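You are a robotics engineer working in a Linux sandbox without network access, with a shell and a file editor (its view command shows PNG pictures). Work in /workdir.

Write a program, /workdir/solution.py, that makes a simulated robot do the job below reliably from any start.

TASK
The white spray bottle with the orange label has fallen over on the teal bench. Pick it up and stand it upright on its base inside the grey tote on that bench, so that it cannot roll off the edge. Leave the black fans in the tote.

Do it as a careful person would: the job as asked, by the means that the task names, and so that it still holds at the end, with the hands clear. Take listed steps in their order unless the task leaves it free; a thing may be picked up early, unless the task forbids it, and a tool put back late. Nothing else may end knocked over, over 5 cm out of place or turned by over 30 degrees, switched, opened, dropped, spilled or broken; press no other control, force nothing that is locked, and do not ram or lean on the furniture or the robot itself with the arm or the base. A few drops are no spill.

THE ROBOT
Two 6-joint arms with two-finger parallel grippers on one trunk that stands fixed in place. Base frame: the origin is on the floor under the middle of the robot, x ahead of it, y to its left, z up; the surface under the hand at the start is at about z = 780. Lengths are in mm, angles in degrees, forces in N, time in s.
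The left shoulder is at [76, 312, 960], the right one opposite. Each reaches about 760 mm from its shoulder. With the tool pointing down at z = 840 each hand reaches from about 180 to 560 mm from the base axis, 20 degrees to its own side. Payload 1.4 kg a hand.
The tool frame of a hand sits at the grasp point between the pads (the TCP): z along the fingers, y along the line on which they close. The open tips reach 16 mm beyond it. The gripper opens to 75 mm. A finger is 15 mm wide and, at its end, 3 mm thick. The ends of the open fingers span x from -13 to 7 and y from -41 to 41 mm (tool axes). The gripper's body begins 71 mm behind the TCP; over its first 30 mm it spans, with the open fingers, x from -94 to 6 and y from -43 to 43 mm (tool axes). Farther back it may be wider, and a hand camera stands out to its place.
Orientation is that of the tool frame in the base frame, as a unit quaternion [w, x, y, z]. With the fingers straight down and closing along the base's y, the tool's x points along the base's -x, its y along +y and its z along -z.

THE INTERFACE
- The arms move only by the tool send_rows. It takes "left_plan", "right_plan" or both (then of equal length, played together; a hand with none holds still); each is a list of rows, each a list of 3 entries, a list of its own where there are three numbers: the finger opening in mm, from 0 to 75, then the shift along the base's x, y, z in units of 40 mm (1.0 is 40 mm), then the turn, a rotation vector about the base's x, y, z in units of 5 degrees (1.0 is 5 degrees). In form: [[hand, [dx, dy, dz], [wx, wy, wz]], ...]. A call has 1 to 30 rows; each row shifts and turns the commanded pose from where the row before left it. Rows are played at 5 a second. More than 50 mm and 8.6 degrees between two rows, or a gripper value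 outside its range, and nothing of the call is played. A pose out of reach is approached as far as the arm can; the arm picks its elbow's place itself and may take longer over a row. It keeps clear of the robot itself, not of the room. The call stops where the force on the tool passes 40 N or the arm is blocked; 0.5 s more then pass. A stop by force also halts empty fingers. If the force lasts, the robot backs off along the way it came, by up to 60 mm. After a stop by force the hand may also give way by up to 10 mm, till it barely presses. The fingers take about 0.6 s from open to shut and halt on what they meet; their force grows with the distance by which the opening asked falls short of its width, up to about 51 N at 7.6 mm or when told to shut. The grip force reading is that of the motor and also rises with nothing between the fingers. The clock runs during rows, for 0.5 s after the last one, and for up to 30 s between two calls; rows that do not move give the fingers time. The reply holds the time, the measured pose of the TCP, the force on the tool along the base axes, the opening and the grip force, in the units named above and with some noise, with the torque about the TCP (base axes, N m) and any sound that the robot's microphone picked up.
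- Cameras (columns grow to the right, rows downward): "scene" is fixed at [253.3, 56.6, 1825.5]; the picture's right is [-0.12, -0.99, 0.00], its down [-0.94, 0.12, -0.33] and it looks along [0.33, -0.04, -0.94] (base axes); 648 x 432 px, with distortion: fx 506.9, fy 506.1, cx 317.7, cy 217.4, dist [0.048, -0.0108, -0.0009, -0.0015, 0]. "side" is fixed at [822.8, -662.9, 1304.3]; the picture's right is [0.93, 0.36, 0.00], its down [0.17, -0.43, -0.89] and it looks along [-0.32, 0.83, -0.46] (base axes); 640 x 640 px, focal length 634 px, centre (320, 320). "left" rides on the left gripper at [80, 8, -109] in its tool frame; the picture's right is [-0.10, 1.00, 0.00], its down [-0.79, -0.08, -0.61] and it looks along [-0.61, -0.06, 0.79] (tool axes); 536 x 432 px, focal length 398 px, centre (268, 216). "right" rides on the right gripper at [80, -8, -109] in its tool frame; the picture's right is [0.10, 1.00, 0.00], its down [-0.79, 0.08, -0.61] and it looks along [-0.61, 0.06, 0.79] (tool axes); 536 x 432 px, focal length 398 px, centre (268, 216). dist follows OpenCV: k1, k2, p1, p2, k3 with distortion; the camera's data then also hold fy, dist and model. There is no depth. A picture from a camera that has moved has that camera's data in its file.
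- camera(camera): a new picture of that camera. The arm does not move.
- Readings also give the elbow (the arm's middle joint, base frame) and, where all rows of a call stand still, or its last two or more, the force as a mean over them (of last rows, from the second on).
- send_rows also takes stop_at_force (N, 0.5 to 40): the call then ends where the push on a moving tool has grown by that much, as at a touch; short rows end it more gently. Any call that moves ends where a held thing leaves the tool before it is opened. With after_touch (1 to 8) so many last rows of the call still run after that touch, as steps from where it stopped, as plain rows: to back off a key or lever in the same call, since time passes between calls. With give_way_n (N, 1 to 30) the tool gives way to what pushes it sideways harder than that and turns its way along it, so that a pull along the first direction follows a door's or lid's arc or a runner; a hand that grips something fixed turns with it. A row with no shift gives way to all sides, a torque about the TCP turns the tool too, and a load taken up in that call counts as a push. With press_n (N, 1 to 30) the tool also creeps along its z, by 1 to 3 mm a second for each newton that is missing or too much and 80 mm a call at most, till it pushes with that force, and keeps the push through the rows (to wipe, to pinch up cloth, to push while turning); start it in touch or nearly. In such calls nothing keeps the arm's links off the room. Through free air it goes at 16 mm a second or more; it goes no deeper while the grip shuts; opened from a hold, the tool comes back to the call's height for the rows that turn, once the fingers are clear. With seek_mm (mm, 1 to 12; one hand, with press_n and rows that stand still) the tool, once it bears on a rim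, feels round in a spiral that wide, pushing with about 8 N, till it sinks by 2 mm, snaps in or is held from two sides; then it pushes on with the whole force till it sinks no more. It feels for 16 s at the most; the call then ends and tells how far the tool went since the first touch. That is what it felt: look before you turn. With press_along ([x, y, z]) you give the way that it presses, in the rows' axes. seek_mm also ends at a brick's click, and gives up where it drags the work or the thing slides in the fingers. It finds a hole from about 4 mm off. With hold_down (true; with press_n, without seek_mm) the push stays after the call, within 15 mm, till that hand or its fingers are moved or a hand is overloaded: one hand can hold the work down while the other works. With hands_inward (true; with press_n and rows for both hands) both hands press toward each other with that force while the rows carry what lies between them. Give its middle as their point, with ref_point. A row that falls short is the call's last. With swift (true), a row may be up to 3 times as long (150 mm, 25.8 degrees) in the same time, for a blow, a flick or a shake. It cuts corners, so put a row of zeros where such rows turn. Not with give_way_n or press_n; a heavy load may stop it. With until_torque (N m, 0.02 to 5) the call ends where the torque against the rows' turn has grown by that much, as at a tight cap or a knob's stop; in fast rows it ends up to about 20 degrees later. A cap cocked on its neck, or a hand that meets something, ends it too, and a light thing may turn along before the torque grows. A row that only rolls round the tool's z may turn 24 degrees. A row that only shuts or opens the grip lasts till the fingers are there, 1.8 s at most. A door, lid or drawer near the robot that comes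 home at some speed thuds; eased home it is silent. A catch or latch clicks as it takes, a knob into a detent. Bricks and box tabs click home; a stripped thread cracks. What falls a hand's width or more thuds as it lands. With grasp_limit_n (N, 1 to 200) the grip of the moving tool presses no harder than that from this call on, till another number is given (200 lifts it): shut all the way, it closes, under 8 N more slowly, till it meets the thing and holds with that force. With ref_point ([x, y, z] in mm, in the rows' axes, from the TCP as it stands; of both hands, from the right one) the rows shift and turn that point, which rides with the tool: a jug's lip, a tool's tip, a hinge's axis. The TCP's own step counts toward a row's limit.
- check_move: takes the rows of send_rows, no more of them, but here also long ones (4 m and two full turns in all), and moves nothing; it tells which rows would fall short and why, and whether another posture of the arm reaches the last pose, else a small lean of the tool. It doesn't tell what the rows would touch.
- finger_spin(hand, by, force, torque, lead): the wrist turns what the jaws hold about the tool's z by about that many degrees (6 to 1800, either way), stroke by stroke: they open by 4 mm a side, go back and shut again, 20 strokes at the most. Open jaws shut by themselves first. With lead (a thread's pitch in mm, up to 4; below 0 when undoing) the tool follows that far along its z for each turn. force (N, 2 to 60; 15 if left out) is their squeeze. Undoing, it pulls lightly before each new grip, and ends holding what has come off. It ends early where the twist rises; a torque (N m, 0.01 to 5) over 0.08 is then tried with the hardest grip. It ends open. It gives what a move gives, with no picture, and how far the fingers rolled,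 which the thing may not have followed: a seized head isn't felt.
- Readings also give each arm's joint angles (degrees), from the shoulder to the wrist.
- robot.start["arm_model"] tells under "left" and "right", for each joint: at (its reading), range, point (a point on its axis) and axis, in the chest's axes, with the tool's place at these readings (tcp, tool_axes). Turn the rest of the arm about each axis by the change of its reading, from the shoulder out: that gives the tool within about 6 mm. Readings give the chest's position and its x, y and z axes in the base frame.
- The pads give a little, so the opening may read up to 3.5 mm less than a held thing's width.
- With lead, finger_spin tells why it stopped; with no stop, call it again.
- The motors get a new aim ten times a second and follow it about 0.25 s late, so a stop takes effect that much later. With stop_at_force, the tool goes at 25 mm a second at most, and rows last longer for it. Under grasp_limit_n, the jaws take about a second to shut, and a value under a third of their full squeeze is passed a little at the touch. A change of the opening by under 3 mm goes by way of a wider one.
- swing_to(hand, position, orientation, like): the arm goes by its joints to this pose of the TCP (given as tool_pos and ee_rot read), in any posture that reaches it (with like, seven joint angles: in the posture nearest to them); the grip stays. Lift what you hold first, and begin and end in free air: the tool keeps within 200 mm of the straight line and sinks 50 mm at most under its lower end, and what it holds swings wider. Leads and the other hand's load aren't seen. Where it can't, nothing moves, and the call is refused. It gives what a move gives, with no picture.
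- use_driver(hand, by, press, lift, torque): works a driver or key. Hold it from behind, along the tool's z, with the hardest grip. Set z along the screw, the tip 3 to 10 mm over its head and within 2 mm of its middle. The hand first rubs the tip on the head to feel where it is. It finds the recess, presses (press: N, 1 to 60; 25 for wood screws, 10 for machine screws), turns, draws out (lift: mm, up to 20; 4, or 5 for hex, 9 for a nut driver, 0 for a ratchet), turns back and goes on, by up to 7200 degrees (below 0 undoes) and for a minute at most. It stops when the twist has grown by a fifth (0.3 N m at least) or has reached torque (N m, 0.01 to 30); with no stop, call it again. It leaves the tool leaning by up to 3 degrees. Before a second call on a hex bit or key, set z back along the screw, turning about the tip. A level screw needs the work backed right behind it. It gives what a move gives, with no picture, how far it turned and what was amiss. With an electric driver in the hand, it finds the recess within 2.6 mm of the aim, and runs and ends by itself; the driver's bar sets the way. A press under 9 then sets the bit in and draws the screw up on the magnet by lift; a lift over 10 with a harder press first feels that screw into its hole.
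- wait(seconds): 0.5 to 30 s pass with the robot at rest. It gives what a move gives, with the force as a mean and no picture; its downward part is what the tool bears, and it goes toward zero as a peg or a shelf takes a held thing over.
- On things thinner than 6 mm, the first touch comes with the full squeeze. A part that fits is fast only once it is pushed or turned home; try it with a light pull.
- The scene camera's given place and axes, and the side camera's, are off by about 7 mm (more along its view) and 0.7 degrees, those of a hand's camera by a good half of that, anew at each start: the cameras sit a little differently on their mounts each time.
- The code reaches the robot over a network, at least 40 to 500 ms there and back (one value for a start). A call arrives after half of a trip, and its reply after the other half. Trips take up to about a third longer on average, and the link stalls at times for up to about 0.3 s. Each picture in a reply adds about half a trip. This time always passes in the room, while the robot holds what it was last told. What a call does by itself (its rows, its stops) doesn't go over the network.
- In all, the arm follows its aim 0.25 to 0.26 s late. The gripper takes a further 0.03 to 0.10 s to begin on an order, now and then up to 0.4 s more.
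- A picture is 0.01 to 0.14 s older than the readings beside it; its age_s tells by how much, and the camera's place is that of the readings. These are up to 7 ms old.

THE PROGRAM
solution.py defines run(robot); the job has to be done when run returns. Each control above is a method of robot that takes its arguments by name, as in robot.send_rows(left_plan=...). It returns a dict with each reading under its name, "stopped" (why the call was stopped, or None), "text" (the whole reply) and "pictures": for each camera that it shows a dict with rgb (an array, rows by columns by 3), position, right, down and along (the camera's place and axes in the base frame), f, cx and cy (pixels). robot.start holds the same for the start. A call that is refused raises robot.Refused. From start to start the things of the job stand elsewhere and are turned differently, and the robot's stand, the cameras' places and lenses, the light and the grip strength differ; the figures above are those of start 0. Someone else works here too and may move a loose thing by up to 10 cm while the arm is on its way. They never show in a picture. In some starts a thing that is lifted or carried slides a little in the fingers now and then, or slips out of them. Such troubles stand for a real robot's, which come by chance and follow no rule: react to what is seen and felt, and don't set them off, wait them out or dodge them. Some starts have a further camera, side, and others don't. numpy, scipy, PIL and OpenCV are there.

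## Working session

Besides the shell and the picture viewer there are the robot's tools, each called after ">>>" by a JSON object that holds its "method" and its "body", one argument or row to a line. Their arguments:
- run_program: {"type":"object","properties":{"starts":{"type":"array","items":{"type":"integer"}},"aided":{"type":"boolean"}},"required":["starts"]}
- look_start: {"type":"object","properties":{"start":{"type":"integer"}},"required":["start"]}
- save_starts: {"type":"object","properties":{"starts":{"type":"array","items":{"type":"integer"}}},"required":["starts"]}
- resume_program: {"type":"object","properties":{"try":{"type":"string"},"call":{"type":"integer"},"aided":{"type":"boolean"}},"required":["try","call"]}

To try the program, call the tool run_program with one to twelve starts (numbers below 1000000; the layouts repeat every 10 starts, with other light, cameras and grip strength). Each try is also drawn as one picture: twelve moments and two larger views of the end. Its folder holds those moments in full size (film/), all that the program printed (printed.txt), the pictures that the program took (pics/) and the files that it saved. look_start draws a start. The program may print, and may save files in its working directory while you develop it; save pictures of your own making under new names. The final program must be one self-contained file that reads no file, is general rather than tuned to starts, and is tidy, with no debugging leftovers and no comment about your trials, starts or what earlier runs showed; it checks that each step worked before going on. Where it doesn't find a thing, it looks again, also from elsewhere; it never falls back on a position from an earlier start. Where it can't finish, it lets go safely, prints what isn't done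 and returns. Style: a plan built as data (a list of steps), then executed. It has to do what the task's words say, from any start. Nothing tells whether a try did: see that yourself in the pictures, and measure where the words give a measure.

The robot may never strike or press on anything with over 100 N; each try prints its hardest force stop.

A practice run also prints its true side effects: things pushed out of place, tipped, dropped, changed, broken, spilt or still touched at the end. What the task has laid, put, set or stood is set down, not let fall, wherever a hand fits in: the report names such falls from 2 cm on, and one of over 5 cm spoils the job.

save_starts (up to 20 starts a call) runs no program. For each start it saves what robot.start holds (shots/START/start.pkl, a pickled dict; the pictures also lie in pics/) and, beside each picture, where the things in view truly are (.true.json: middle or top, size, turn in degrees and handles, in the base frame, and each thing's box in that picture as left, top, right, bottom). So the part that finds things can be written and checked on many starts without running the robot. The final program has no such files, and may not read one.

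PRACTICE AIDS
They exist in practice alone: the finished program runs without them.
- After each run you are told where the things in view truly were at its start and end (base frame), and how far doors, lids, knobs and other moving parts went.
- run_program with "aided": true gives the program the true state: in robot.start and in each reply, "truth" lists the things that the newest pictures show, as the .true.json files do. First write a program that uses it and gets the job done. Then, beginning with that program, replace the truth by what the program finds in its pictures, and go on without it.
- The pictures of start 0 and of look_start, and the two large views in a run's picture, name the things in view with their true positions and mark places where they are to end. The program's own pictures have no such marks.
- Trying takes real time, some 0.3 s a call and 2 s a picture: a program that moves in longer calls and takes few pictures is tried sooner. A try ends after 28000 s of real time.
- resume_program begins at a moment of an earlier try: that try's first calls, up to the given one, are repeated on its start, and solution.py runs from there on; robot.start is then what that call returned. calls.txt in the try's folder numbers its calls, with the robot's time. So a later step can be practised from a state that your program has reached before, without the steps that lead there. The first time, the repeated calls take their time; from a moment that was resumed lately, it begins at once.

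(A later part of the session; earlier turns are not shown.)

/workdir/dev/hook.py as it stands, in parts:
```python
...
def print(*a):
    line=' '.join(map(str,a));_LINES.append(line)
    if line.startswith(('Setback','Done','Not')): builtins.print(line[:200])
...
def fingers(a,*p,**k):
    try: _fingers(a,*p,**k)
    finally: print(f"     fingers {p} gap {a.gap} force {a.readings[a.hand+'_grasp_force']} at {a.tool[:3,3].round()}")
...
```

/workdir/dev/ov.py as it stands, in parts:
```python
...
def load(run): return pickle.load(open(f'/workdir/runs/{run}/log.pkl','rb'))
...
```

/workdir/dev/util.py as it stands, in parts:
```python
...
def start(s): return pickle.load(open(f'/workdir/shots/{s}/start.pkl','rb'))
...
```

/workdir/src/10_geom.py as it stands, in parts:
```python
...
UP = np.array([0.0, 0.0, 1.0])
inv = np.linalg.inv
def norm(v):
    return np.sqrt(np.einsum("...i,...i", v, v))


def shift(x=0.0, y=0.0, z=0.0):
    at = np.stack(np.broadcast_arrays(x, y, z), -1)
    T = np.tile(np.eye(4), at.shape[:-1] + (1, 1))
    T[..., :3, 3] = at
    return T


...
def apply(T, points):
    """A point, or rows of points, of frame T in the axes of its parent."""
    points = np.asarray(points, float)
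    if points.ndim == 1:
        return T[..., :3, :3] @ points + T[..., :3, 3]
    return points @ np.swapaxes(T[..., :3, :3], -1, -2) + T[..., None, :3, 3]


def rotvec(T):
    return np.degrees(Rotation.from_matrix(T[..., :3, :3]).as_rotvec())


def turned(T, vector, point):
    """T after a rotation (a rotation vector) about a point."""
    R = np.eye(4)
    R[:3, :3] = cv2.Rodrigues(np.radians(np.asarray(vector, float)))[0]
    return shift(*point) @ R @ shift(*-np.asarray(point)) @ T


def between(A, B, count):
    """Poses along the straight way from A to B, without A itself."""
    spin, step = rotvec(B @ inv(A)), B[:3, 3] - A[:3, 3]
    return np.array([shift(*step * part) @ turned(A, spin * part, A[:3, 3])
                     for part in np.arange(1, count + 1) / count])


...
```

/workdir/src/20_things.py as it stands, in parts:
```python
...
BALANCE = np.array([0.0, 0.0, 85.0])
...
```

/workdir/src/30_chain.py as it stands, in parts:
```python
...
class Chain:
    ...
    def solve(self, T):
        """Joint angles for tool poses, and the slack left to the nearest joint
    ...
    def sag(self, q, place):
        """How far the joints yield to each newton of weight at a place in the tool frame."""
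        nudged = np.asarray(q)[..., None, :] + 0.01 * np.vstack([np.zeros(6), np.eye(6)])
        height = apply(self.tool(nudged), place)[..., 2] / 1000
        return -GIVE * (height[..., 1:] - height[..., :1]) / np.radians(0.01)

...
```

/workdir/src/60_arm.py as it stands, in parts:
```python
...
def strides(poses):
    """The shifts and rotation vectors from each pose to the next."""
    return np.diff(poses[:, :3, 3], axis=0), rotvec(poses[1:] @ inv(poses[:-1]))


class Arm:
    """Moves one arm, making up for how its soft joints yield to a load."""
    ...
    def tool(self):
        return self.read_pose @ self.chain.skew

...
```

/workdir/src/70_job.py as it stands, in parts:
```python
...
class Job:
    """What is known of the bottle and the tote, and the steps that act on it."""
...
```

```bash
cd /workdir; cat src/70_job.py; cat dev/hook.py dev/build.sh dev/lib.py dev/ov.py
```

```text
# ------------------------------------------------------------------- the job

ROUNDS = 8
UPRIGHT = 7.0  # the bottle counts as standing up to this tilt
PARKED = (-35.0, *TUCKED)
LOOKOUTS = [  # the posture of both arms, and whether their cameras look as well
    (PARKED, False), ((-75.0, *TUCKED), False),
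    ((10.0, -25.0, 85.0, 85.0, 90.0, 0.0), True), ((-25.0, -25.0, 85.0, 85.0, 90.0, 0.0), True)]


def settled(bottle, room):
    """A bottle at rest, put exactly upright on its base if it nearly is."""
    if tilt(bottle) > UPRIGHT:
        return bottle
    return at_level(turned(bottle, righting(bottle), apply(bottle, MIDDLE)), room.floor_under(bottle[:3, 3]))


class Job:
    """What is known of the bottle and the tote, and the steps that act on it."""

    def __init__(self, robot):
        self.robot = robot
        self.arms = {hand: Arm(robot, hand) for hand in SIDES}
        self.offsets = {camera: np.zeros(3) for camera in ("scene", "side") if camera in robot.start["pictures"]}
        self.pinches = all_pinches()
        self.room = self.bottle = None
        self.overview = None  # the camera in which the tote was found
        self.way = self.arm = None  # the move in progress, and the arm that makes it

    # --- looking

    def view(self, camera):
        picture = self.robot.camera(camera=camera)["pictures"][camera]
        if camera in self.offsets:
            correction = shift(*self.offsets[camera])
            blockers = [solid for arm in self.arms.values() for solid in arm.chain.solids(arm.q, arm.gap)]
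        else:
            arm = self.arms[camera]
            correction = arm.tool @ inv(arm.read_pose)
            blockers = [apply(arm.tool, solid) for solid in finger_solids(arm.gap)]
        return View(picture, correction, blockers)

    def look_for_both(self, cameras):
        """Finds the tote and the bottle anew; tells whether both were seen."""
        room = bottle = None
        for camera in cameras:
            view = self.view(camera)
            tote = None if room else find_tote(view, tote_guesses(view))
            if tote is not None:
                self.overview, room = camera, Room(tote, [])
            view.block(room.walls() if room else [])
            bottle = find_bottle(view) if bottle is None else bottle
            if tote is not None:
                room.fans = find_fans(view, room, bottle)
            if room and bottle is not None:
                self.room, self.bottle = room, bottle
                self.refine(view, camera)
                return True
        self.room, self.bottle = room or self.room, bottle
        return False

    def refine(self, view, camera):
        """Puts the bottle down on what it rests on, along the camera's line of sight."""
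        floor = self.room.floor_under(self.bottle[:3, 3])
        if abs(BOTTLE.lowest(self.bottle) - floor) < 40:
            self.bottle = fit_bottle([view], self.bottle, floor=floor, first=6)[0]
        self.bottle = settled(self.bottle, self.room)

    def survey(self):
        if self.room is None:
            self.look_for_both(list(self.offsets))
        for posture, with_hands in LOOKOUTS:
            for arm in self.arms.values():
                self.travel(arm, np.array(posture))
            if self.look_for_both([*self.offsets, *(self.arms if with_hands else ())]):
                return
        raise Setback("the bottle and the tote were not both found")

    def sight(self, span, loose):
        """The bottle's pose as the working hand's camera shows it."""
        view = self.view(self.arm.hand)
        bottle, share = refind_bottle(view, self.bottle, self.way.pinch.seat[:3, 3], span, loose)
        if share < 0.35:
            raise Setback("the hand's camera does not show the bottle where it should be")
        return bottle

    def align_hand(self, seen, actual):
        """Learns the hand's skew from how the bottle, truly turned like `actual`,
        appears to the hand's camera; gives the bottle's pose under that skew."""
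        tool = self.arm.tool
        true_tool = turned(tool, rotvec(actual @ inv(seen)), tool[:3, 3])
        self.arm.chain.skew = inv(self.arm.read_pose) @ true_tool
        return true_tool @ inv(tool) @ seen

    def move_room(self, step):
        """Takes the camera that found the tote to be off by this much more."""
        if self.overview in self.offsets:
            self.offsets[self.overview] = self.offsets[self.overview] + step
        self.room = Room(shift(*step[:2]) @ self.room.tote, self.room.fans + step[:2])

    def observe(self):
        """Measures the held bottle's tilt, and the tote's place beside it, from outside."""
        views = {camera: self.view(camera) for camera in self.offsets}
        for view in views.values():
            view.block(self.room.walls())
        bottle, drifts = fit_bottle(list(views.values()), self.bottle, self.way.pinch.seat[:3, 3],
                                    loose=(1, 4), drift=10, first=16)
        shares = [agreement(view, shift(*-drift) @ bottle) for view, drift in zip(views.values(), drifts)]
        if max(shares) > 0.5:
            self.bottle = self.align_hand(self.bottle, bottle)
        for (camera, view), drift, share in zip(views.items(), drifts, shares):
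            drift = drift * (share > 0.5)
            if camera == self.overview:
                self.move_room(drift)
                view.eye = view.eye + drift
                self.track_tote(view)
            else:
                self.offsets[camera] = self.offsets[camera] + drift

    def track_tote(self, view):
        view.blockers += [apply(self.bottle, solid) for solid in BOTTLE.solids]
        tote = find_tote(view, [self.room.tote])
        tote = find_tote(view, tote_guesses(view)) if tote is None else tote
        if tote is not None:
            fans = np.column_stack([self.room.fans, np.zeros(len(self.room.fans))])
            self.room = Room(tote, apply(tote @ inv(self.room.tote), fans)[:, :2])

    # --- moving the empty hand

    def distance(self, points):
        """How far points are from everything; what is not yet found may stand anywhere."""
        if self.room is None or self.bottle is None:
            return points[..., 2] - BENCH - 270
        return np.minimum(self.room.headroom(points), BOTTLE.distance(self.bottle, points))

    def travel(self, arm, posture):
        if np.abs(arm.q - posture).max() > 4:
            arm.follow(plan_travel(arm.chain, arm.q, posture, arm.opening, self.distance)[1:], BRISK)
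        if np.abs(arm.q - posture).max() > 8:
            raise Setback(f"the {arm.hand} arm did not get where it was sent")

    def grasp_pose(self, back):
        return self.bottle @ self.way.pinch.grasp(self.way.angles[0], back)

    def go_near(self):
        """Takes the open hand to where its straight approach begins."""
        self.arm.fingers(self.way.pinch.opening)
        self.travel(self.arm, self.arm.chain.solve(self.grasp_pose(STANDOFF))[0])

    def check_unmoved(self):
        if self.overview in self.offsets:
            view = self.view(self.overview)
            view.block(self.room.walls())
            if len(outline(view, self.bottle)[0]) > 40 and agreement(view, self.bottle) < 0.4:
                raise Setback("the bottle is no longer where it was")

    def close_in(self):
        """Brings the pads to their seat in stages, guided by the hand's camera."""
        seat = self.way.pinch.seat[:3, 3]
        for stage, back in enumerate((50, 0, 0, 0, 0)):
            seen = self.align_hand(self.sight(*((12, 3) if stage else (40, 5))), self.bottle)
            step = apply(seen, seat) - apply(self.bottle, seat)
            if norm(step) > (20 if stage else 50):
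                raise Setback("the bottle has moved")
            self.bottle = seen
            self.move_room(step)
            if stage > 1 and norm(self.grasp_pose(0)[:3, 3] - self.arm.tool[:3, 3]) < 1 + stage:
                return
            self.arm.straight(self.grasp_pose(back), GENTLE, within=2.5 if stage else 6)

    def withdraw(self):
        """Takes the open hand straight back from the bottle, and upward where that has more room."""
        tool, angle = self.arm.tool, self.way.angles[-1]
        back = tool @ inv(self.way.pinch.grasp(angle)) @ self.way.pinch.grasp(angle, STANDOFF)
        ways = [between(tool, shift(z=rise) @ back, 8) for rise in (0, 15, 60, 120)]
        costs = [np.minimum(risk(arm_leeway(self.arm.chain, way, self.arm.opening, self.room)), 5).sum() + i / 3
                 for i, way in enumerate(ways)]
        self.arm.through(ways[np.argmin(costs)], GENTLE)

    # --- moving the bottle

    def pinch(self, force):
        self.arm.fingers(0, force)
        if not self.way.pinch.width * 0.6 < self.arm.gap < self.way.pinch.width + 7:
            raise Setback(f"the fingers shut on {self.arm.gap:.0f} mm, not on their seat")
        self.arm.trail.append((self.arm.q, 0.0))
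        self.bottle = self.sight(8, 3)

    def bring(self, goal, pace, within=np.inf):
        """Moves the hanging bottle straight to a pose, and sees how it sits in the fingers."""
        grasp = inv(self.bottle) @ self.arm.tool
        self.arm.load_place = apply(inv(grasp), BALANCE)
        self.arm.straight(goal @ grasp, pace, WEIGHT, within)
        self.bottle = self.arm.tool @ inv(grasp)
        self.bottle = self.sight(8, 2)

    def lift(self):
        """Takes the bottle's weight on the spot, and then lifts it to the carrying level."""
        self.arm.load_place = apply(inv(self.arm.tool) @ self.bottle, BALANCE)
        self.arm.follow(self.arm.q[None], GENTLE, 0.8 * WEIGHT)
        start = self.bottle
        for level in (start[2, 3] + 25, self.way.bottles[1][2, 3]):
            self.bring(at_level(start, level), GENTLE, within=8)
        self.observe()

    def choose_spot(self, spots):
        """Plans the rest of the way anew from what is known by now."""
        way = plan_carry(self.arm.chain, self.way.pinch, self.way.angles[0], self.bottle, *spots(self.room), self.room)
        if way.chain is None:
            raise Setback("no free spot can be reached with this grasp")
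        self.way = way

    def carry_over(self):
        spot, over = (inv(self.room.tote) @ self.way.bottles[i] for i in (3, 2))
        for _ in range(3):
            self.bring(self.room.tote @ over, GENTLE, within=5)
            self.observe()
            if norm((self.room.tote @ over - self.bottle)[:2, 3]) < 8:
                break
        else:
            raise Setback("the bottle does not come to hang over its spot")
        self.way.bottles[3] = self.room.tote @ spot

    def lower(self):
        """Lowers the bottle till it is just over its spot, and then hands its weight to the floor."""
        spot = self.way.bottles[3]
        self.bring(shift(z=32) @ spot, GENTLE, within=4)
        goal = shift(z=-2) @ spot @ inv(self.bottle) @ self.arm.tool
        grasp = inv(self.bottle) @ self.arm.tool
        self.arm.through(np.array([goal, goal]), SLOW, [WEIGHT, 0])
        self.bottle = self.arm.tool @ inv(grasp)

    def tip_up(self):
        """Raises the bottle's head while its base stays down and it swivels between the pads."""
        pinch, planned = self.way.pinch, self.way.bottles
        seat = pinch.seat[:3, 3]
        bottles = shift(*apply(self.bottle, seat) - apply(planned[0], seat)) @ planned
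        parts = np.linspace(0, 1, len(bottles))
        bottles = shift(z=(planned[0, 2, 3] - bottles[0, 2, 3]) * parts) @ bottles
        weights = WEIGHT * BALANCE[2] / seat[2] * np.clip(1.5 - 2 * parts, 0, 1)
        self.arm.load_place = np.array([0, 0, pinch.depth])
        tools = bottles @ pinch.grasp(self.way.angles)
        self.arm.through(tools[1:], GENTLE, weights[1:])
        self.bottle = self.arm.tool @ inv(pinch.grasp(self.way.angles[-1]))

    def steady(self):
        """Makes sure that the held bottle stands on its base, moving its head over it if not."""
        for _ in range(4):
            self.bottle = self.sight(16, 8)
            self.observe()
            base = self.bottle[:3, 3]
            height = BOTTLE.lowest(self.bottle) - self.room.floor_under(base)
            if tilt(self.bottle) < 3.5 and height < 12:
                return
            goal = at_level(turned(self.bottle, righting(self.bottle), base), self.room.floor_under(base) - 2)
            grasp = inv(self.bottle) @ self.arm.tool
            self.arm.straight(goal @ grasp, SLOW)
            self.bottle = self.arm.tool @ inv(grasp)
        if tilt(self.bottle) > UPRIGHT or height > 12:
            raise Setback("the bottle does not come to stand on its base")

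    def release(self):
        self.arm.fingers(self.way.pinch.opening)

    def back_off(self):
        """Ends a move that went wrong: what is still held goes back to where it was taken."""
        if self.arm.holds and len(self.arm.trail) > 1:
            path, weights = map(np.array, zip(*self.arm.trail[::-1]))
            self.arm.follow(path, GENTLE, weights)
        self.release()
        self.withdraw()

    # --- the plan

    def is_done(self):
        return (tilt(self.bottle) < UPRIGHT and self.room.in_tote(self.bottle[:3, 3]) > 15
                and self.room.gap_to(self.bottle) > -10)

    def plan(self):
        """Chooses the next move from what was seen, and gives it as a list of steps."""
        chains = [arm.chain for arm in self.arms.values()]
        if tilt(self.bottle) > UPRIGHT:
            self.way = plan_raise(chains, self.pinches, self.bottle, self.room)
            middle = lambda: [("pinch the bottle lightly", self.pinch, self.way.pinch.force),
                              ("tip it up", self.tip_up)]
        else:
            spots = tote_spots
            self.way = plan_transfer(chains, self.pinches, self.bottle, *spots(self.room), self.room)
            middle = lambda: [("pinch the bottle", self.pinch, FULL_GRIP),
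                              ("lift it", self.lift),
                              ("choose its spot", self.choose_spot, spots),
                              ("carry it over the spot", self.carry_over),
                              ("lower it", self.lower)]
        if self.way.chain is None:
            raise Setback("no arm has a clear way to move the bottle")
        self.arm = self.arms[self.way.chain.hand]
        return [("go near the bottle", self.go_near),
                ("check that it is still there", self.check_unmoved),
                ("close in on it", self.close_in),
                *middle(),
                ("check that it stands", self.steady),
                ("let go of it", self.release),
                ("take the hand away", self.withdraw)]


def run(robot):
    job = Job(robot)
    for _ in range(ROUNDS):
        job.arm = None
        try:
            job.survey()
            if job.is_done():
                print("Done: the bottle stands upright in the tote.")
                return
            for what, action, *arguments in job.plan():
                print(f"Step: {what}")
                action(*arguments)
        except Setback as setback:
            print(f"Setback: {setback}")
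            if job.arm:
                job.back_off()
    print("Not done: the bottle does not stand in the tote.")

# ======== DEV HOOK ========
import pickle,time as _time
np.set_printoptions(suppress=True,linewidth=220,precision=1)
import builtins
_LINES=[]
def print(*a):
    line=' '.join(map(str,a));_LINES.append(line)
    if line.startswith(('Setback','Done','Not')): builtins.print(line[:200])
LOG=[];MOVES=[];TRUTH_STEPS=True
def _truthT(T):
    b=[t for t in T if t['name']=='spray bottle'];t=[t for t in T if 'trigger' in t['name']]
    if not b: return None
    c=np.array(b[0]['centre'])
    if not t: return c
    t=t[0];y=-np.array(t['axis']);y/=norm(y)
    v=np.array(t['pivot'])-c;v-=y*(v@y);v/=norm(v)
    a=np.arctan2(32,113);z=v*np.cos(a)+np.cross(y,v)*np.sin(a)
    B=np.eye(4);B[:3,:3]=np.column_stack([np.cross(y,z),y,z]);B[:3,3]=c-135*z+3.5*B[:3,0];return B
def _d(B): return 'None' if B is None else f"{B[:3,3].round()} up {(B[:3,2]*57.3).round()} yaw {bearing(B[:3,0]):.0f}"
class _Spy:
    def __init__(s,r): s._r=r;s.start=r.start;s.Refused=r.Refused;s.truth=None
    def __getattr__(s,k): return getattr(s._r,k)
    def camera(s,camera):
        r=s._r.camera(camera=camera);s.truth=r.get('truth');return r
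def _cmp(j,B):
    T=_truthT(j.robot.truth or [])
    if T is None or B is None: return ''
    if T.ndim==1: return f" | mid err {(apply(B,[-3.5,0,135])-T).round()}"
    return f" | err head {(apply(B,[0,0,248])-apply(T,[0,0,248])).round()} base {(B-T)[:3,3].round()} rot {rotvec(B@inv(T))} true tilt {tilt(T):.1f}"
_view=Job.view
def view(j,camera):
    v=_view(j,camera)
    LOG.append(dict(camera=camera,picture=v.lens,eye=v.eye.copy(),axes=v.axes.copy(),blockers=list(v.blockers),guess=j.bottle,truth=j.robot.truth,step=j._step if hasattr(j,'_step') else '',
        seat=j.way.pinch.seat[:3,3] if j.way and j.way.pinch else None,tool=j.arm.tool if j.arm else None,gap=j.arm.gap if j.arm else None,room=None if j.room is None else (j.room.tote,j.room.fans)))
    return v
Job.view=view
_refind=refind_bottle
def refind_bottle(v,g,anchor,span,loose):
    B,a=_refind(v,g,anchor,span,loose);LOG[-1].update(fit=B,share=a,span=span,loose=loose)
    H=inv(B)@JOB.arm.tool
    print(f"     sight a={a:.2f} moved {(apply(B,anchor)-apply(g,anchor))} {rotvec(B@inv(g))} tcp_b {H[:3,3]} z_b {(H[:3,2]*57.3)}{_cmp(JOB,B)}");return B,a
Job_init=Job.__init__
def init(j,r):
    global JOB;JOB=j;Job_init(j,r)
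Job.__init__=init
def _wrap(name):
    f=getattr(Job,name)
    def g(j,*a,**k):
        t=_time.time()
        if name in STEPS: j._step=name
        out=f(j,*a,**k)
        if name=='look_for_both': print(f"   look {out} {j.overview} tote {None if j.room is None else (j.room.tote[:2,3].round(),round(float(bearing(j.room.tote[:3,0])),1),j.room.fans.round().tolist())} bottle {_d(j.bottle)}{_cmp(j,j.bottle)} {_time.time()-t:.0f}s")
        elif name=='observe':
            LOG[-1].update(fit=j.bottle)
            print(f"     observe {_d(j.bottle)} skew {rotvec(j.arm.chain.skew)} offs {[o.round().tolist() for o in j.offsets.values()]} tote {j.room.tote[:2,3].round()}{_cmp(j,j.bottle)}")
        elif name in('plan','choose_spot'):
            w=j.way;print(f"   way {w.cost:.2f} {w.chain.hand} seat {w.pinch.seat[:3,3]} az {bearing(w.pinch.seat[:3,0]):.0f} ang {w.angles[0]}->{w.angles[-1]} end {_d(w.bottles[-1])} top {w.bottles[:,2,3].max():.0f} lean {tilt(w.bottles[-2]):.0f} {_time.time()-t:.0f}s")
        elif name=='close_in': print(f"     skew {rotvec(j.arm.chain.skew)} offs {[o.round().tolist() for o in j.offsets.values()]} miss {(j.arm.tool-j.grasp_pose(0))[:3,3]}")
        return out
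    setattr(Job,name,g)
STEPS=['survey','go_near','check_unmoved','close_in','pinch','lift','carry_over','lower','tip_up','steady','release','withdraw']
for _n in ['look_for_both','observe','plan','choose_spot']+STEPS:
    if hasattr(Job,_n): _wrap(_n)
_follow=Arm.follow
def follow(a,path,pace,weights=0.0):
    try: _follow(a,path,pace,weights)
    finally:
        G=a.chain.tool(path[-1]);w=np.broadcast_to(weights,len(path))[-1]
        print(f"     move {a.hand[0]} t={a.readings['t']} n={len(path)} w={w:.1f} at {a.tool[:3,3].round()} err {(a.tool-G)[:3,3]} {rotvec(a.tool@inv(G))} dq {a.q-path[-1]} gap {a.gap} F {a.readings[a.hand+'_wrist_force']}")
Arm.follow=follow
_fingers=Arm.fingers
def fingers(a,*p,**k):
    try: _fingers(a,*p,**k)
    finally: print(f"     fingers {p} gap {a.gap} force {a.readings[a.hand+'_grasp_force']} at {a.tool[:3,3].round()}")
Arm.fingers=fingers
_run=run
def run(robot):
    try: _run(_Spy(robot))
    finally:
        pickle.dump(LOG,open('log.pkl','wb'));open('dev.txt','w').write('\n'.join(_LINES)+'\n')
#!/bin/bash
cd /workdir
if [ "$1" = final ]; then cat src/[1-8]*.py > solution.py; else cat src/[1-8]*.py dev/hook.py $2 > solution.py; fi
python3 -c "import ast;ast.parse(open('solution.py').read())" && wc -l solution.py
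import sys,glob,time,os
sys.path.insert(0,'/workdir/dev')
from util import *
for f in sorted(glob.glob('/workdir/src/[1-8]*.py')): exec(compile(open(f).read(),f,'exec'))
def qof(st,h): return np.delete(st['arm_model'][h]['at'],2)
def blockers(st): return [s for h in SIDES for s in Chain(h,st).solids(qof(st,h),75)]
def TRUE(s):
    if s%10==7: return np.load('/workdir/dev/T7.npy')
    return truthT(things(s%10)+things(10+s%10))
def TOTE(s): return np.array([t for t in things(s%10) if 'top' in t][0]['top'])
def overlay(V,T,size=380):
    im=V.rgb.astype('u1');P,n,kind,_=outline(V,T);p=V.project(P);al=V.project(apply(T,BOTTLE.corners))
    lo=np.maximum(al.min(0)-8,0);hi=np.minimum(al.max(0)+8,im.shape[1::-1]);k=size/max(hi-lo);c=(lo+hi)/2
    A=np.array([[k,0,size/2-k*c[0]],[0,k,size/2-k*c[1]]]);im=cv2.warpAffine(im,A,(size,size),flags=cv2.INTER_CUBIC)
    for q,kk in zip(p@A[:,:2].T+A[:,2],kind): cv2.circle(im,(int(round(q[0])),int(round(q[1]))),1,(255,0,0) if kk==WHITE else (0,0,255),-1)
    return im
ALL=sorted([int(os.path.basename(d)) for d in glob.glob('/workdir/shots/*')],key=lambda s:(s%10,s))
from lib import *
import pickle
def load(run): return pickle.load(open(f'/workdir/runs/{run}/log.pkl','rb'))
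def mkview(e):
    V=View(e['picture'],np.eye(4),e['blockers']);V.eye=e['eye'];V.axes=e['axes'];return V
def full(V,T,k=.62):
    im=V.rgb.astype('u1').copy()
    if T is not None:
        P,n,kind,_=outline(V,T)
        for q,kk in zip(V.project(P),kind): cv2.circle(im,(int(round(q[0])),int(round(q[1]))),1,(255,0,0) if kk==WHITE else (0,0,255),-1)
    return cv2.resize(im,(int(536*k),int(432*k)),interpolation=cv2.INTER_AREA)
if __name__=='__main__':
    ims=[]
    for a in sys.argv[1:]:
        run,ids=a.split(':');L=load(run)
        if ids=='': print([(i,e['camera'][:2],e['step'][:7],round(e.get('share',-1),2)) for i,e in enumerate(L) if e['camera'] in SIDES]);continue
        for i in ids.split(','):
            e=L[int(i)];V=mkview(e);T=e.get('fit',e['guess'])
            ims.append(full(V,T) if e['camera'] in SIDES else cv2.resize(overlay(V,T,332),(332,267)))
    if ims: save('/tmp/m.png',grid(ims,3))
```

```bash
cd /workdir; tail -n 45 src/30_chain.py; head -n 50 src/40_vision.py; cd dev; python3 ov.py 008_start6: 008_start7: ; python3 ov.py 008_start6:11,12,15 008_start7:3,24,27
```

```text
    def solve(self, T):
        """Joint angles for tool poses, and the slack left to the nearest joint
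        limit (degrees) or to the arm's full stretch (mm): below 0 is out of reach."""
        T = T @ self.skew.T
        centre = apply(T, -TOOL_OFFSET) - self.foot
        swing = bearing(centre)
        R = (turn(Z, -swing) @ T)[..., :3, :3]
        pitch = np.arctan2(R[..., 0, 2], R[..., 2, 2])
        lean = np.degrees(np.arcsin(np.clip(R[..., 1, 2], -1, 1)))
        out = norm(centre[..., :2]) - SHOULDER_OFFSET - WRIST * np.sin(pitch)
        up = centre[..., 2] - WRIST * np.cos(pitch)
        span = np.hypot(out, up)
        bend = np.arccos(np.clip(
            (span ** 2 - UPPER_ARM ** 2 - FOREARM ** 2) / (2 * UPPER_ARM * FOREARM), -1, 1))
        shoulder = np.degrees(np.arctan2(out, up) - np.arctan2(
            FOREARM * np.sin(bend), UPPER_ARM + FOREARM * np.cos(bend)))
        elbow = np.degrees(bend) + FOREARM_BEND
        across = R[..., 0, :] * np.cos(pitch)[..., None] - R[..., 2, :] * np.sin(pitch)[..., None]
        q = np.stack([-self.side * swing, shoulder, elbow,
                      wrap(np.degrees(pitch) - shoulder - elbow),
                      90 + self.side * lean, self.side * bearing(across)], -1)
        slack = np.minimum(q - self.low, self.high - q).min(-1)
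        return q, np.minimum(slack, UPPER_ARM + FOREARM - span)

    def sag(self, q, place):
        """How far the joints yield to each newton of weight at a place in the tool frame."""
        nudged = np.asarray(q)[..., None, :] + 0.01 * np.vstack([np.zeros(6), np.eye(6)])
        height = apply(self.tool(nudged), place)[..., 2] / 1000
        return -GIVE * (height[..., 1:] - height[..., :1]) / np.radians(0.01)

    def solids(self, q, gap):
        """The whole arm as convex solids in the base frame."""
        groups = LINKS + [PALM + finger_solids(gap) + camera_solids(self.side)]
        return [apply(frame, solid) for frame, group in zip(self.frames(q), groups) for solid in group]

    def points(self, q, gap):
        """Points all over forearm, wrist and hand, in the base frame."""
        if gap not in self.clouds:
            self.clouds[gap] = np.vstack([cloud(PALM, 26), cloud(camera_solids(self.side), 12),
                                          cloud(finger_solids(gap), 18)])
        groups = self.link_points + [self.clouds[gap]]
        return np.concatenate([apply(*pair) for pair in zip(self.frames(q)[1:], groups)], -2)


# -------------------------------------------------------------------- vision

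WORK_AREA = ((120, 1000), (-750, 750))  # x and y between which things are looked for


def sample(image, pixels):
    method = cv2.INTER_NEAREST if image.dtype == np.uint8 else cv2.INTER_LINEAR
    grid = pixels.astype(np.float32).reshape(len(pixels), -1, 2)
    return cv2.remap(image, grid, None, method).reshape(pixels.shape[:-1] + image.shape[2:])


class View:
    """A picture, where its camera stood, and the solids that may hide things in it."""

    def __init__(self, picture, correction, blockers):
        self.lens = picture
        left, _, right = np.linalg.svd(np.column_stack([picture[k] for k in ("right", "down", "along")]))
        self.axes = correction[:3, :3] @ left @ right
        self.eye = apply(correction, picture["position"])
        self.rgb = np.asarray(picture["rgb"], np.float32)[..., :3]
        red, green, blue = np.moveaxis(self.rgb, -1, 0)
        self.white = np.sqrt(self.rgb.min(2) / 255)
        self.orange = (np.clip(2 * (red - blue) / (red + 25) - 0.3, 0, 1)
                       * np.clip(6 * (red - green) / (red + 25) + 0.6, 0, 1))
        self.teal = np.clip(8 * (np.minimum(green, blue + 20) - red) / (green + 25) - 0.8, 0, 1)
        self.blockers = list(blockers)
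        self.planes = [faces(solid) for solid in self.blockers]

    def block(self, solids):
        self.planes += [faces(solid) for solid in solids]

    def project(self, points):
        local = (points - self.eye) @ self.axes
        x, y = np.moveaxis(local[..., :2] / np.maximum(local[..., 2:], 8), -1, 0)
        k1, k2, p1, p2, k3 = self.lens.get("dist", np.zeros(5))
        r = np.minimum(x * x + y * y, 1.5)
        grow = 1 + r * (k1 + r * (k2 + r * k3))
        x, y = (x * grow + 2 * p1 * x * y + p2 * (r + 2 * x * x),
                y * grow + 2 * p2 * x * y + p1 * (r + 2 * y * y))
        f = self.lens["f"]
        return np.stack([self.lens["cx"] + f * x, self.lens["cy"] + self.lens.get("fy", f) * y], -1) - 0.5

    def shows(self, pixels):
        return ((pixels > 2) & (pixels < np.array(self.white.shape[::-1]) - 3)).all(-1)

    def at_height(self, point, z):
        """Where the line of sight through a point meets a level plane."""
        return self.eye + (point - self.eye) * (z - self.eye[2]) / (point[2] - self.eye[2])

    def hidden(self, points, margin):
[(3, 'le', 'close_i', 0.91), (4, 'le', 'close_i', 0.79), (5, 'le', 'close_i', 0.87), (8, 'le', 'close_i', 0.92), (9, 'le', 'close_i', 0.81), (10, 'le', 'close_i', 0.88), (11, 'le', 'pinch', 0.99), (12, 'le', 'steady', 0.94), (15, 'le', 'steady', 0.93), (18, 'le', 'steady', 0.99), (21, 'le', 'steady', 0.98)]
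[(3, 'le', 'close_i', 0.13), (6, 'le', 'close_i', 0.14), (9, 'le', 'close_i', 0.13), (12, 'le', 'close_i', 0.12), (15, 'le', 'close_i', 0.11), (18, 'le', 'close_i', 0.09), (21, 'le', 'close_i', 0.17), (24, 'le', 'close_i', 0.88), (25, 'le', 'close_i', 0.97), (26, 'le', 'close_i', 0.68), (27, 'le', 'close_i', 0.93), (28, 'le', 'close_i', 0.95)]
```

```bash
cd /workdir; cut -c1-230 runs/008_start5/dev.txt | head -70; grep -n -i "blocked" runs/008_start5/calls.txt | head
```

```text
   look True scene tote (array([ 788., -109.]), -0.1, [[840.0, -108.0], [855.0, -231.0], [858.0, 12.0]]) bottle [624. 156. 780.] up [ 0.  0. 57.] yaw -1 | err head [9. 6. 0.] base [9. 6. 0.] rot [-0.   0.  -0.5] true tilt 0.0 19s
     move l t=16.0 n=1 w=0.0 at [ 309.  474. 1143.] err [-0.7 -0.9 -4.8] [-0.3  1.2 -0.2] dq [ 0.3  0.3  0.4  0.5  0.5 -0.2] gap 74.9 F [0.0, -0.2, -1.5]
     move r t=20.5 n=1 w=0.0 at [ 309. -474. 1143.] err [-0.4  1.  -5.3] [ 1.   1.  -0.1] dq [ 0.   0.5  0.3  0.6 -0.1  0.2] gap 75.1 F [0.7, 2.2, -1.8]
   look True scene tote (array([ 788., -110.]), -0.1, [[840.0, -108.0], [855.0, 12.0], [855.0, -231.0]]) bottle [624. 156. 780.] up [ 0.  0. 57.] yaw -1 | err head [8. 6. 0.] base [8. 6. 0.] rot [-0.   0.  -0.7] true tilt 0.0 13s
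   way 0.99 left seat [ -2.   0. 248.] az 0 ang 90.0->90.0 end [732.   0. 784.] up [ 0.  0. 57.] yaw -30 top 945 lean 7 5s
Step: go near the bottle
     fingers (75.0,) gap 74.9 force 0.1 at [ 309.  474. 1144.]
     move l t=44.7 n=2 w=0.0 at [ 510.  158. 1036.] err [0.8 0.  8.5] [-0.7 -1.1 -0.1] dq [-0.1 -0.6 -0.3 -0.3 -0.3  0.1] gap 74.9 F [-0.6, 0.6, 3.5]
Step: check that it is still there
Step: close in on it
     sight a=0.92 moved [  1.5   0.2 -14. ] [2.1 2.  2. ] tcp_b [-116.3    4.4  266.4] z_b [57.2 -2.   3.2] | err head [ 10.   6. -14.] base [  1.  15. -14.] rot [2.  2.  1.3] true tilt 0.0
     move l t=48.2 n=8 w=0.0 at [ 568.  153. 1015.] err [-3.4  0.9 -3. ] [-0.1 -0.2 -0.1] dq [ 0.1 -0.2  1.3 -1.4 -0.  -0. ] gap 74.9 F [-4.4, 1.8, -0.2]
     sight a=0.93 moved [2.3 1.5 0.9] [ 0.4  0.5 -0.2] tcp_b [-60.6  -0.9 243.6] z_b [57.3  0.2  0.7] | err head [13.  3. -9.] base [11.  5. -9.] rot [ 0.4  0.5 -0.9] true tilt 0.0
     move l t=50.9 n=8 w=0.0 at [ 624.  153. 1022.] err [ 0.2 -0.2  2.1] [-0.1 -0.4  0.4] dq [ 0.2  0.  -0.1 -0.3  0.6 -0.1] gap 74.9 F [-4.5, 0.8, -1.0]
     sight a=0.85 moved [ 0.4  0.7 -0.3] [-0.1  0.  -0.1] tcp_b [ -5.1  -1.  250.4] z_b [57.3  0.4  0.4] | err head [13.  4. -9.] base [13.  4. -9.] rot [-0.1  0.  -0.7] true tilt 0.0
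     skew [ 1.7 -2.5 -2.4] offs [[5.0, -2.0, -9.0], [0.0, 0.0, 0.0]] miss [-0.1 -1.   2.4]
Step: pinch the bottle
     fingers (0, 200.0) gap 24.1 force 58.5 at [ 625.  152. 1020.]
     sight a=0.82 moved [-1.3  0.9 -0. ] [ 0.1 -0.8 -0.1] tcp_b [ -2.7  -2.9 248.7] z_b [57.3  0.  -0.9] | err head [12.  5. -9.] base [15.  5. -9.] rot [ 0.1 -0.8 -0.8] true tilt 0.0
Step: lift it
     move l t=56.3 n=1 w=6.4 at [ 625.  153. 1023.] err [0.5 0.3 2.7] [-0.2 -0.5 -0. ] dq [-0.1 -0.1 -0.  -0.4 -0.1 -0. ] gap 24.1 F [-4.2, 0.9, -7.3]
     move l t=58.1 n=8 w=8.0 at [ 626.  153. 1030.] err [  1.2   0.2 -17.4] [0.6 1.5 0.2] dq [-0.   1.6  0.5 -0.5  0.2 -0.1] gap 24.1 F [-1.2, -1.0, -11.2]
     move l t=59.7 n=1 w=8.0 at [ 625.  153. 1048.] err [-0.   0.2  0.2] [0.1 0.2 0.1] dq [ 0.  -0.  -0.2  0.4  0.1 -0. ] gap 24.1 F [-0.8, -0.5, -10.5]
     sight a=0.87 moved [0.6 0.1 2.8] [-0.2 -0.3 -0. ] tcp_b [ -2.8  -2.7 248.5] z_b [57.3  0.  -0.7] | err head [13.  4. -5.] base [16.  4. -5.] rot [-0.1 -0.9 -0.7] true tilt 0.0
     move l t=63.9 n=8 w=8.0 at [ 626.  153. 1204.] err [ 1.   0.4 10.5] [-0.4 -1.2 -0. ] dq [-0.1  0.1 -1.4  0.  -0.1 -0.1] gap 24.1 F [-3.6, 1.0, -10.2]
     move l t=65.6 n=1 w=8.0 at [ 619.  154. 1129.] err [ -5.1   1.4 -64.9] [ 4.4 11.7 -0.3] dq [-0.   2.3  0.8  9.4 -0.3 -0. ] gap 24.1 F [-0.1, 0.4, -6.2]
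Setback: the move was stopped: stopped in row 3 (left hand): the arm was blocked; the commanded pose is now the measured one
     move l t=74.0 n=20 w=0.0 at [ 627.  151. 1019.] err [ 2.1 -1.3 -0.5] [ 0.2  0.7 -0.2] dq [-0.   0.3 -1.1  1.4 -0.3  0. ] gap 24.1 F [-6.9, 1.7, 6.7]
     fingers (75.0,) gap 74.5 force 0.1 at [ 627.  150. 1012.]
     move l t=78.9 n=8 w=0.0 at [520. 153. 996.] err [  2.8   1.2 -18.5] [1.1 2.2 0. ] dq [-0.4  2.3 -0.1  0.3 -0.4 -0. ] gap 74.5 F [2.8, -0.4, 0.5]
     move l t=84.6 n=2 w=0.0 at [ 308.  478. 1148.] err [-1.2  3.1  0.1] [ 0.  -0.2  0.8] dq [-0.6 -0.   0.1 -0.3  0.1  0.2] gap 74.5 F [1.1, -0.9, -2.1]
   look True scene tote (array([ 787., -112.]), -0.2, [[842.0, -110.0], [857.0, -230.0], [858.0, 10.0]]) bottle [623. 155. 780.] up [-0. -0. 57.] yaw -2 | err head [13.  4. -0.] base [11.  4. -0.] rot [ 0.   0.5 -0.4] true tilt 0.
   way 1.08 left seat [ -2.   0. 255.] az 0 ang 80.0->80.0 end [739. -18. 784.] up [ 0.  0. 57.] yaw -30 top 945 lean 7 2s
Step: go near the bottle
     fingers (75.0,) gap 74.5 force 0.0 at [ 308.  478. 1149.]
     move l t=106.3 n=2 w=0.0 at [ 508.  154. 1042.] err [-0.6 -3.3  7.4] [-0.3 -0.5 -0.3] dq [ 0.4 -0.9 -0.6  1.   0.1  0.1] gap 74.5 F [0.5, -0.7, 1.8]
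Step: check that it is still there
Step: close in on it
     sight a=0.94 moved [ 0.2 -2.4 -9.2] [ 0.4  0.3 -0.4] tcp_b [-115.7   -1.7  270.4] z_b [56.3  0.2 10.7] | err head [13.  1. -9.] base [ 9.  3. -9.] rot [ 0.4  0.8 -0.8] true tilt 0.5
     move l t=109.6 n=8 w=0.0 at [ 565.  155. 1022.] err [-3.1  1.  -3.7] [0.5 0.2 0.1] dq [ 0.1 -0.1  1.  -0.7  0.1 -0.4] gap 74.5 F [-3.4, 1.4, 0.7]
     sight a=0.95 moved [0.3 1.4 0.2] [-0.2 -0.4  0.1] tcp_b [-58.3  -0.4 251. ] z_b [56.5 -0.1  9.3] | err head [13.  3. -8.] base [13.  2. -8.] rot [-0.2  0.1 -0.4] true tilt 0.5
     move l t=112.1 n=8 w=0.0 at [ 619.  154. 1028.] err [ 0.  -0.7  2.1] [-0.2 -0.3  0.2] dq [ 0.2 -0.  -0.2 -0.1  0.3 -0. ] gap 74.5 F [-4.1, 0.2, -0.1]
     sight a=0.78 moved [ 0.7  0.8 -0.1] [-0.  -0.1  0. ] tcp_b [ -5.6  -1.5 256.7] z_b [56.4  0.2 10.1] | err head [14.  4. -9.] base [12.  4. -9.] rot [ 0.   0.3 -0.4] true tilt 0.5
     skew [ 1.4 -2.3 -2.5] offs [[6.0, -1.0, -18.0], [0.0, 0.0, 0.0]] miss [-0.7 -1.5  2.2]
Step: pinch the bottle
     fingers (0, 200.0) gap 23.9 force 57.8 at [ 619.  154. 1028.]
     sight a=0.92 moved [-0.   0.8 -0.1] [-0.1 -0.4 -0.1] tcp_b [ -5.   -2.4 257.1] z_b [56.5 -0.   9.6] | err head [14.  4. -9.] base [13.  4. -9.] rot [-0.1  0.1 -0.5] true tilt 0.5
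Step: lift it
     move l t=117.3 n=1 w=6.4 at [ 619.  154. 1031.] err [-0.1  0.   3. ] [-0.2 -0.5 -0. ] dq [-0.  -0.2 -0.  -0.4 -0.  -0. ] gap 23.9 F [-0.8, 0.4, -7.2]
     move l t=119.1 n=8 w=8.0 at [ 620.  154. 1039.] err [  1.3  -0.1 -16.7] [0.5 1.5 0.1] dq [-0.   1.5  0.4 -0.3  0.   0.1] gap 23.9 F [-1.6, -0.3, -12.1]
     move l t=120.7 n=1 w=8.0 at [ 619.  154. 1055.] err [-0.3  0.7 -1.5] [0.  0.3 0. ] dq [-0.1 -0.1  0.1  0.3 -0.1  0.1] gap 23.9 F [-0.1, 0.1, -11.1]
     sight a=0.91 moved [-0.1 -0.1  2.8] [-0.1 -0.  -0.2] tcp_b [ -5.   -2.3 257.2] z_b [56.4  0.1 10.1] | err head [13.  4. -5.] base [14.  4. -5.] rot [-0.2 -0.2 -0.7] true tilt 0.1
     move l t=125.7 n=8 w=8.0 at [ 623.  152. 1120.] err [  4.1  -1.4 -81.9] [ 4.8 13.4 -0.1] dq [-0.1  3.3  1.3  9.7 -0.1  0.3] gap 23.9 F [0.7, -0.4, -7.1]
Setback: the move was stopped: stopped in row 16 (left hand): the arm was blocked; the commanded pose is now the measured one
     move l t=134.1 n=19 w=0.0 at [ 620.  153. 1028.] err [ 0.4 -0.5  0.3] [0.3 0.6 0.2] dq [ 0.1 -0.2 -0.4  1.2  0.3 -0.1] gap 23.9 F [-4.2, 1.7, 4.9]
     fingers (75.0,) gap 74.6 force 0.0 at [ 621.  153. 1019.]
     move l t=138.9 n=8 w=0.0 at [ 513.  156. 1011.] err [  2.1   0.9 -11.4] [ 0.3  1.1 -0.2] dq [-0.4  1.5  0.1 -0.3 -0.6  0.4] gap 74.6 F [3.1, -1.1, -0.7]
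     move l t=144.7 n=2 w=0.0 at [ 310.  476. 1151.] err [0.4 0.7 2.9] [ 0.7 -0.   0.2] dq [ 0.4  0.1 -0.6  0.1  0.8  0. ] gap 74.6 F [0.9, 0.2, 0.1]
   look True scene tote (array([ 787., -114.]), -0.2, [[839.0, -106.0], [858.0, 11.0], [854.0, -229.0]]) bottle [617. 155. 780.] up [ 0.  0. 57.] yaw -1 | err head [12.  2. -0.] base [12.  2. -0.] rot [ 0.   0.  -0.2] true tilt 0.
   way 1.10 left seat [ -2.   0. 255.] az 0 ang 80.0->80.0 end [731. -36. 784.] up [ 0.  0. 57.] yaw -30 top 945 lean 7 2s
Step: go near the bottle
     fingers (75.0,) gap 74.6 force 0.1 at [ 310.  476. 1152.]
     move l t=166.6 n=2 w=0.0 at [ 501.  157. 1040.] err [-1.5 -0.7  5.5] [-0.4 -0.3 -0.6] dq [-0.1 -1.2  0.   0.8 -0.6  0.4] gap 74.6 F [2.4, 0.6, 1.0]
Step: check that it is still there
Step: close in on it
     sight a=0.91 moved [ -1.6  -1.7 -10.1] [-0.2  0.7 -0.1] tcp_b [-115.     0.9  268.7] z_b [56.2 -0.5 10.9] | err head [ 10.   1. -10.] base [  7.  -0. -10.] rot [-0.2  0.7 -0.3] true tilt 0.0
     move l t=169.7 n=8 w=0.0 at [ 559.  156. 1025.] err [-2.2  1.1 -0.7] [0.3 0.1 0.3] dq [ 0.1 -0.3  0.5 -0.1  0.3 -0.3] gap 74.6 F [-4.1, 1.4, -0.2]
     sight a=0.96 moved [2.2 2.4 0.4] [ 0.1 -0.3 -0.2] tcp_b [-59.4  -1.5 253.8] z_b [56.5  0.4  9.5] | err head [13.  3. -8.] base [14.  4. -8.] rot [ 0.1 -0.3 -0.4] true tilt 0.0
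     move l t=172.4 n=8 w=0.0 at [ 612.  157. 1026.] err [-1.   0.3  0.4] [-0.2 -0.3  0.3] dq [ 0.1  0.   0.3 -0.7  0.4  0. ] gap 74.6 F [-3.5, 1.2, 0.1]
     sight a=0.79 moved [-0.1  0.4 -0.5] [ 0.1 -0.4 -0. ] tcp_b [ -5.8  -0.1 255.4] z_b [56.4  0.4  9.9] | err head [13.  4. -9.] base [14.  4. -9.] rot [ 0.1 -0.4 -0.2] true tilt 0.0
```

View /tmp/m.png

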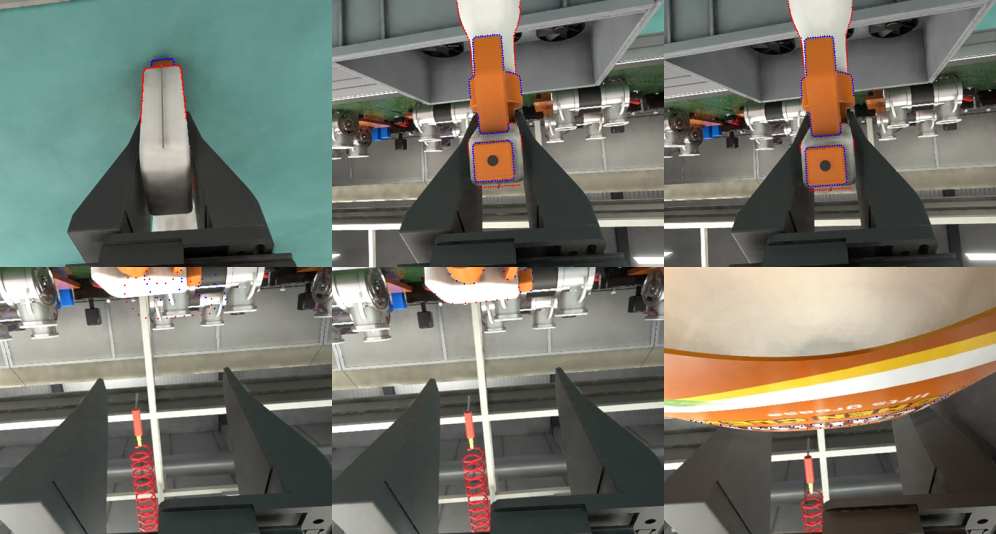

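```bash
cd /workdir; cat > dev/x2.py <<'EOF'

_send=Arm.send
def send(a,shifts,turns,**k):
    if not hasattr(a,'cmd'): a.cmd=a.tool
    for s,t in zip(shifts,turns): a.cmd=shift(*s)@turned(a.cmd,t,a.cmd[:3,3])
    pre=a.cmd.copy();t0=a.readings['t']
    try: _send(a,shifts,turns,**k)
    finally:
        if a.opening==0:
            D=a.chain.solve(pre)[0]-a.q
            print(f"   DEV rows {len(shifts)} {k} dt {a.readings['t']-t0:.1f} lag {norm((pre-a.tool)[:3,3]):.0f} rot {norm(rotvec(pre@inv(a.tool))):.1f} dq {D} z {a.tool[2,3]:.0f} stop {str(a.readings['stopped'])[:60]}")
        if a.readings['stopped']: a.cmd=a.tool
Arm.send=send
Job.align_hand=lambda j,seen,actual:seen
def lift(j):
    a=j.arm;a.load_place=apply(inv(a.tool)@j.bottle,BALANCE);q0=a.q;T0=a.tool
    def go(w,dz,lean,step=14,**k):
        T=shift(z=dz)@T0;T=turned(T,-lean*np.cross(UP,T0[:3,2]),T[:3,3])
        q=a.chain.solve(T)[0];G=a.chain.tool(q-w*a.chain.sag(q,a.load_place))
        n=int(max(norm((G-a.cmd)[:3,3])/step,norm(rotvec(G@inv(a.cmd)))/3))+1
        a.send(*strides(np.concatenate([a.cmd[None],between(a.cmd,G,n)])),**k)
    go(6,0,0);go(8,140,-8)
    for k in ({},{'swift':True},{'give_way_n':30},{'stop_at_force':40},{'until_torque':5}):
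        try:
            for lean in ((-8,-5,-2,0,2,4,6,8,11,14) if not k else (0,4,8,14)):
                print('DEV lean',lean);go(8,140,lean,**k);a.send(*np.zeros((2,7,3)),**k)
        except Setback as e: print('trip',e)
        try: go(8,140,-8)
        except Setback as e: print('trip back',e)
    for step in (30,14,7,4,2):
        try:
            go(8,120,10);print('DEV step',step)
            go(8,160,10,step);go(8,120,10,step);go(8,135,10,step);go(8,120,10,step)
        except Setback as e: print('trip',e)
        try: go(8,140,-8)
        except Setback as e: print('trip back',e)
    try:
        go(8,140,10);a.readings=j.robot.wait(seconds=2);print('DEV wait',a.readings['stopped'],a.tool[2,3])
    except Setback as e: print('trip',e)
    go(8,30,0);go(8,0,0);go(0,0,0)
    a.fingers(75);raise SystemExit
Job.lift=lift
EOF
dev/build.sh dev dev/x2.py; python3 - <<'EOF'
import pickle
s=pickle.load(open('/workdir/shots/0/start.pkl','rb'));print(s['arm_model']['left']['range'])
EOF
```

```text
1488 solution.py
[[-148.0, 173.0], [-88.0, 118.0], [0.0, 0.0], [2.0, 175.0], [-88.0, 88.0], [2.0, 178.0], [-118.0, 118.0]]
```

>>> {"method": "run_program", "body": {
  "starts": [5],
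  "aided": true
}}

```text
start 5: the program ran to its end; ended at 590 s after 198 calls; force stops 0; side effects: none; picture: runs/010_start5/film.png
truly, at the start (base frame, mm): spray bottle middle [612.0, 150.0, 915.0], turned 0.0 degrees; grey fan tote 3 top [780.0, -114.0, 784.0], turned 0.0 degrees; spare fan middle [837.0, -112.0, 793.0], turned 45.0 degrees; spray bottle trigger middle [576.0, 150.0, 1005.0], turned to -0.0 degrees (shut 0.0, open 20.0)
truly, at the end (base frame, mm): spray bottle middle [597.0, 188.0, 915.0], turned 5.0 degrees; grey fan tote 3 top [780.0, -114.0, 784.0], turned 0.0 degrees; spare fan middle [837.0, -112.0, 793.0], turned 45.0 degrees; spray bottle trigger middle [560.0, 185.0, 1005.0], turned to -0.0 degrees (shut 0.0, open 20.0)
truly, parts that move: spray bottle trigger turns from 0 (shut) to 20 (open) degrees: -0 at the start, -0 to -0 on the way, -0 at the end
Setback: the move was stopped: stopped in row 4 (left hand): the arm was blocked; the commanded pose is now the measured one
Setback: the move was stopped: stopped in row 4 (left hand): the arm was blocked; the commanded pose is now the measured one
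Setback: the move was stopped: stopped in row 4 (left hand): the arm was blocked; the commanded pose is now the measured one
Setback: the move was stopped: stopped in row 4 (left hand): the arm was blocked; the commanded pose is now the measured one
Setback: the bottle is no longer where it was
Setback: the bottle is no longer where it was
Setback: the bottle is no longer where it was
Setback: the bottle is no longer where it was
Not done: the bottle does not stand in the tote.
```

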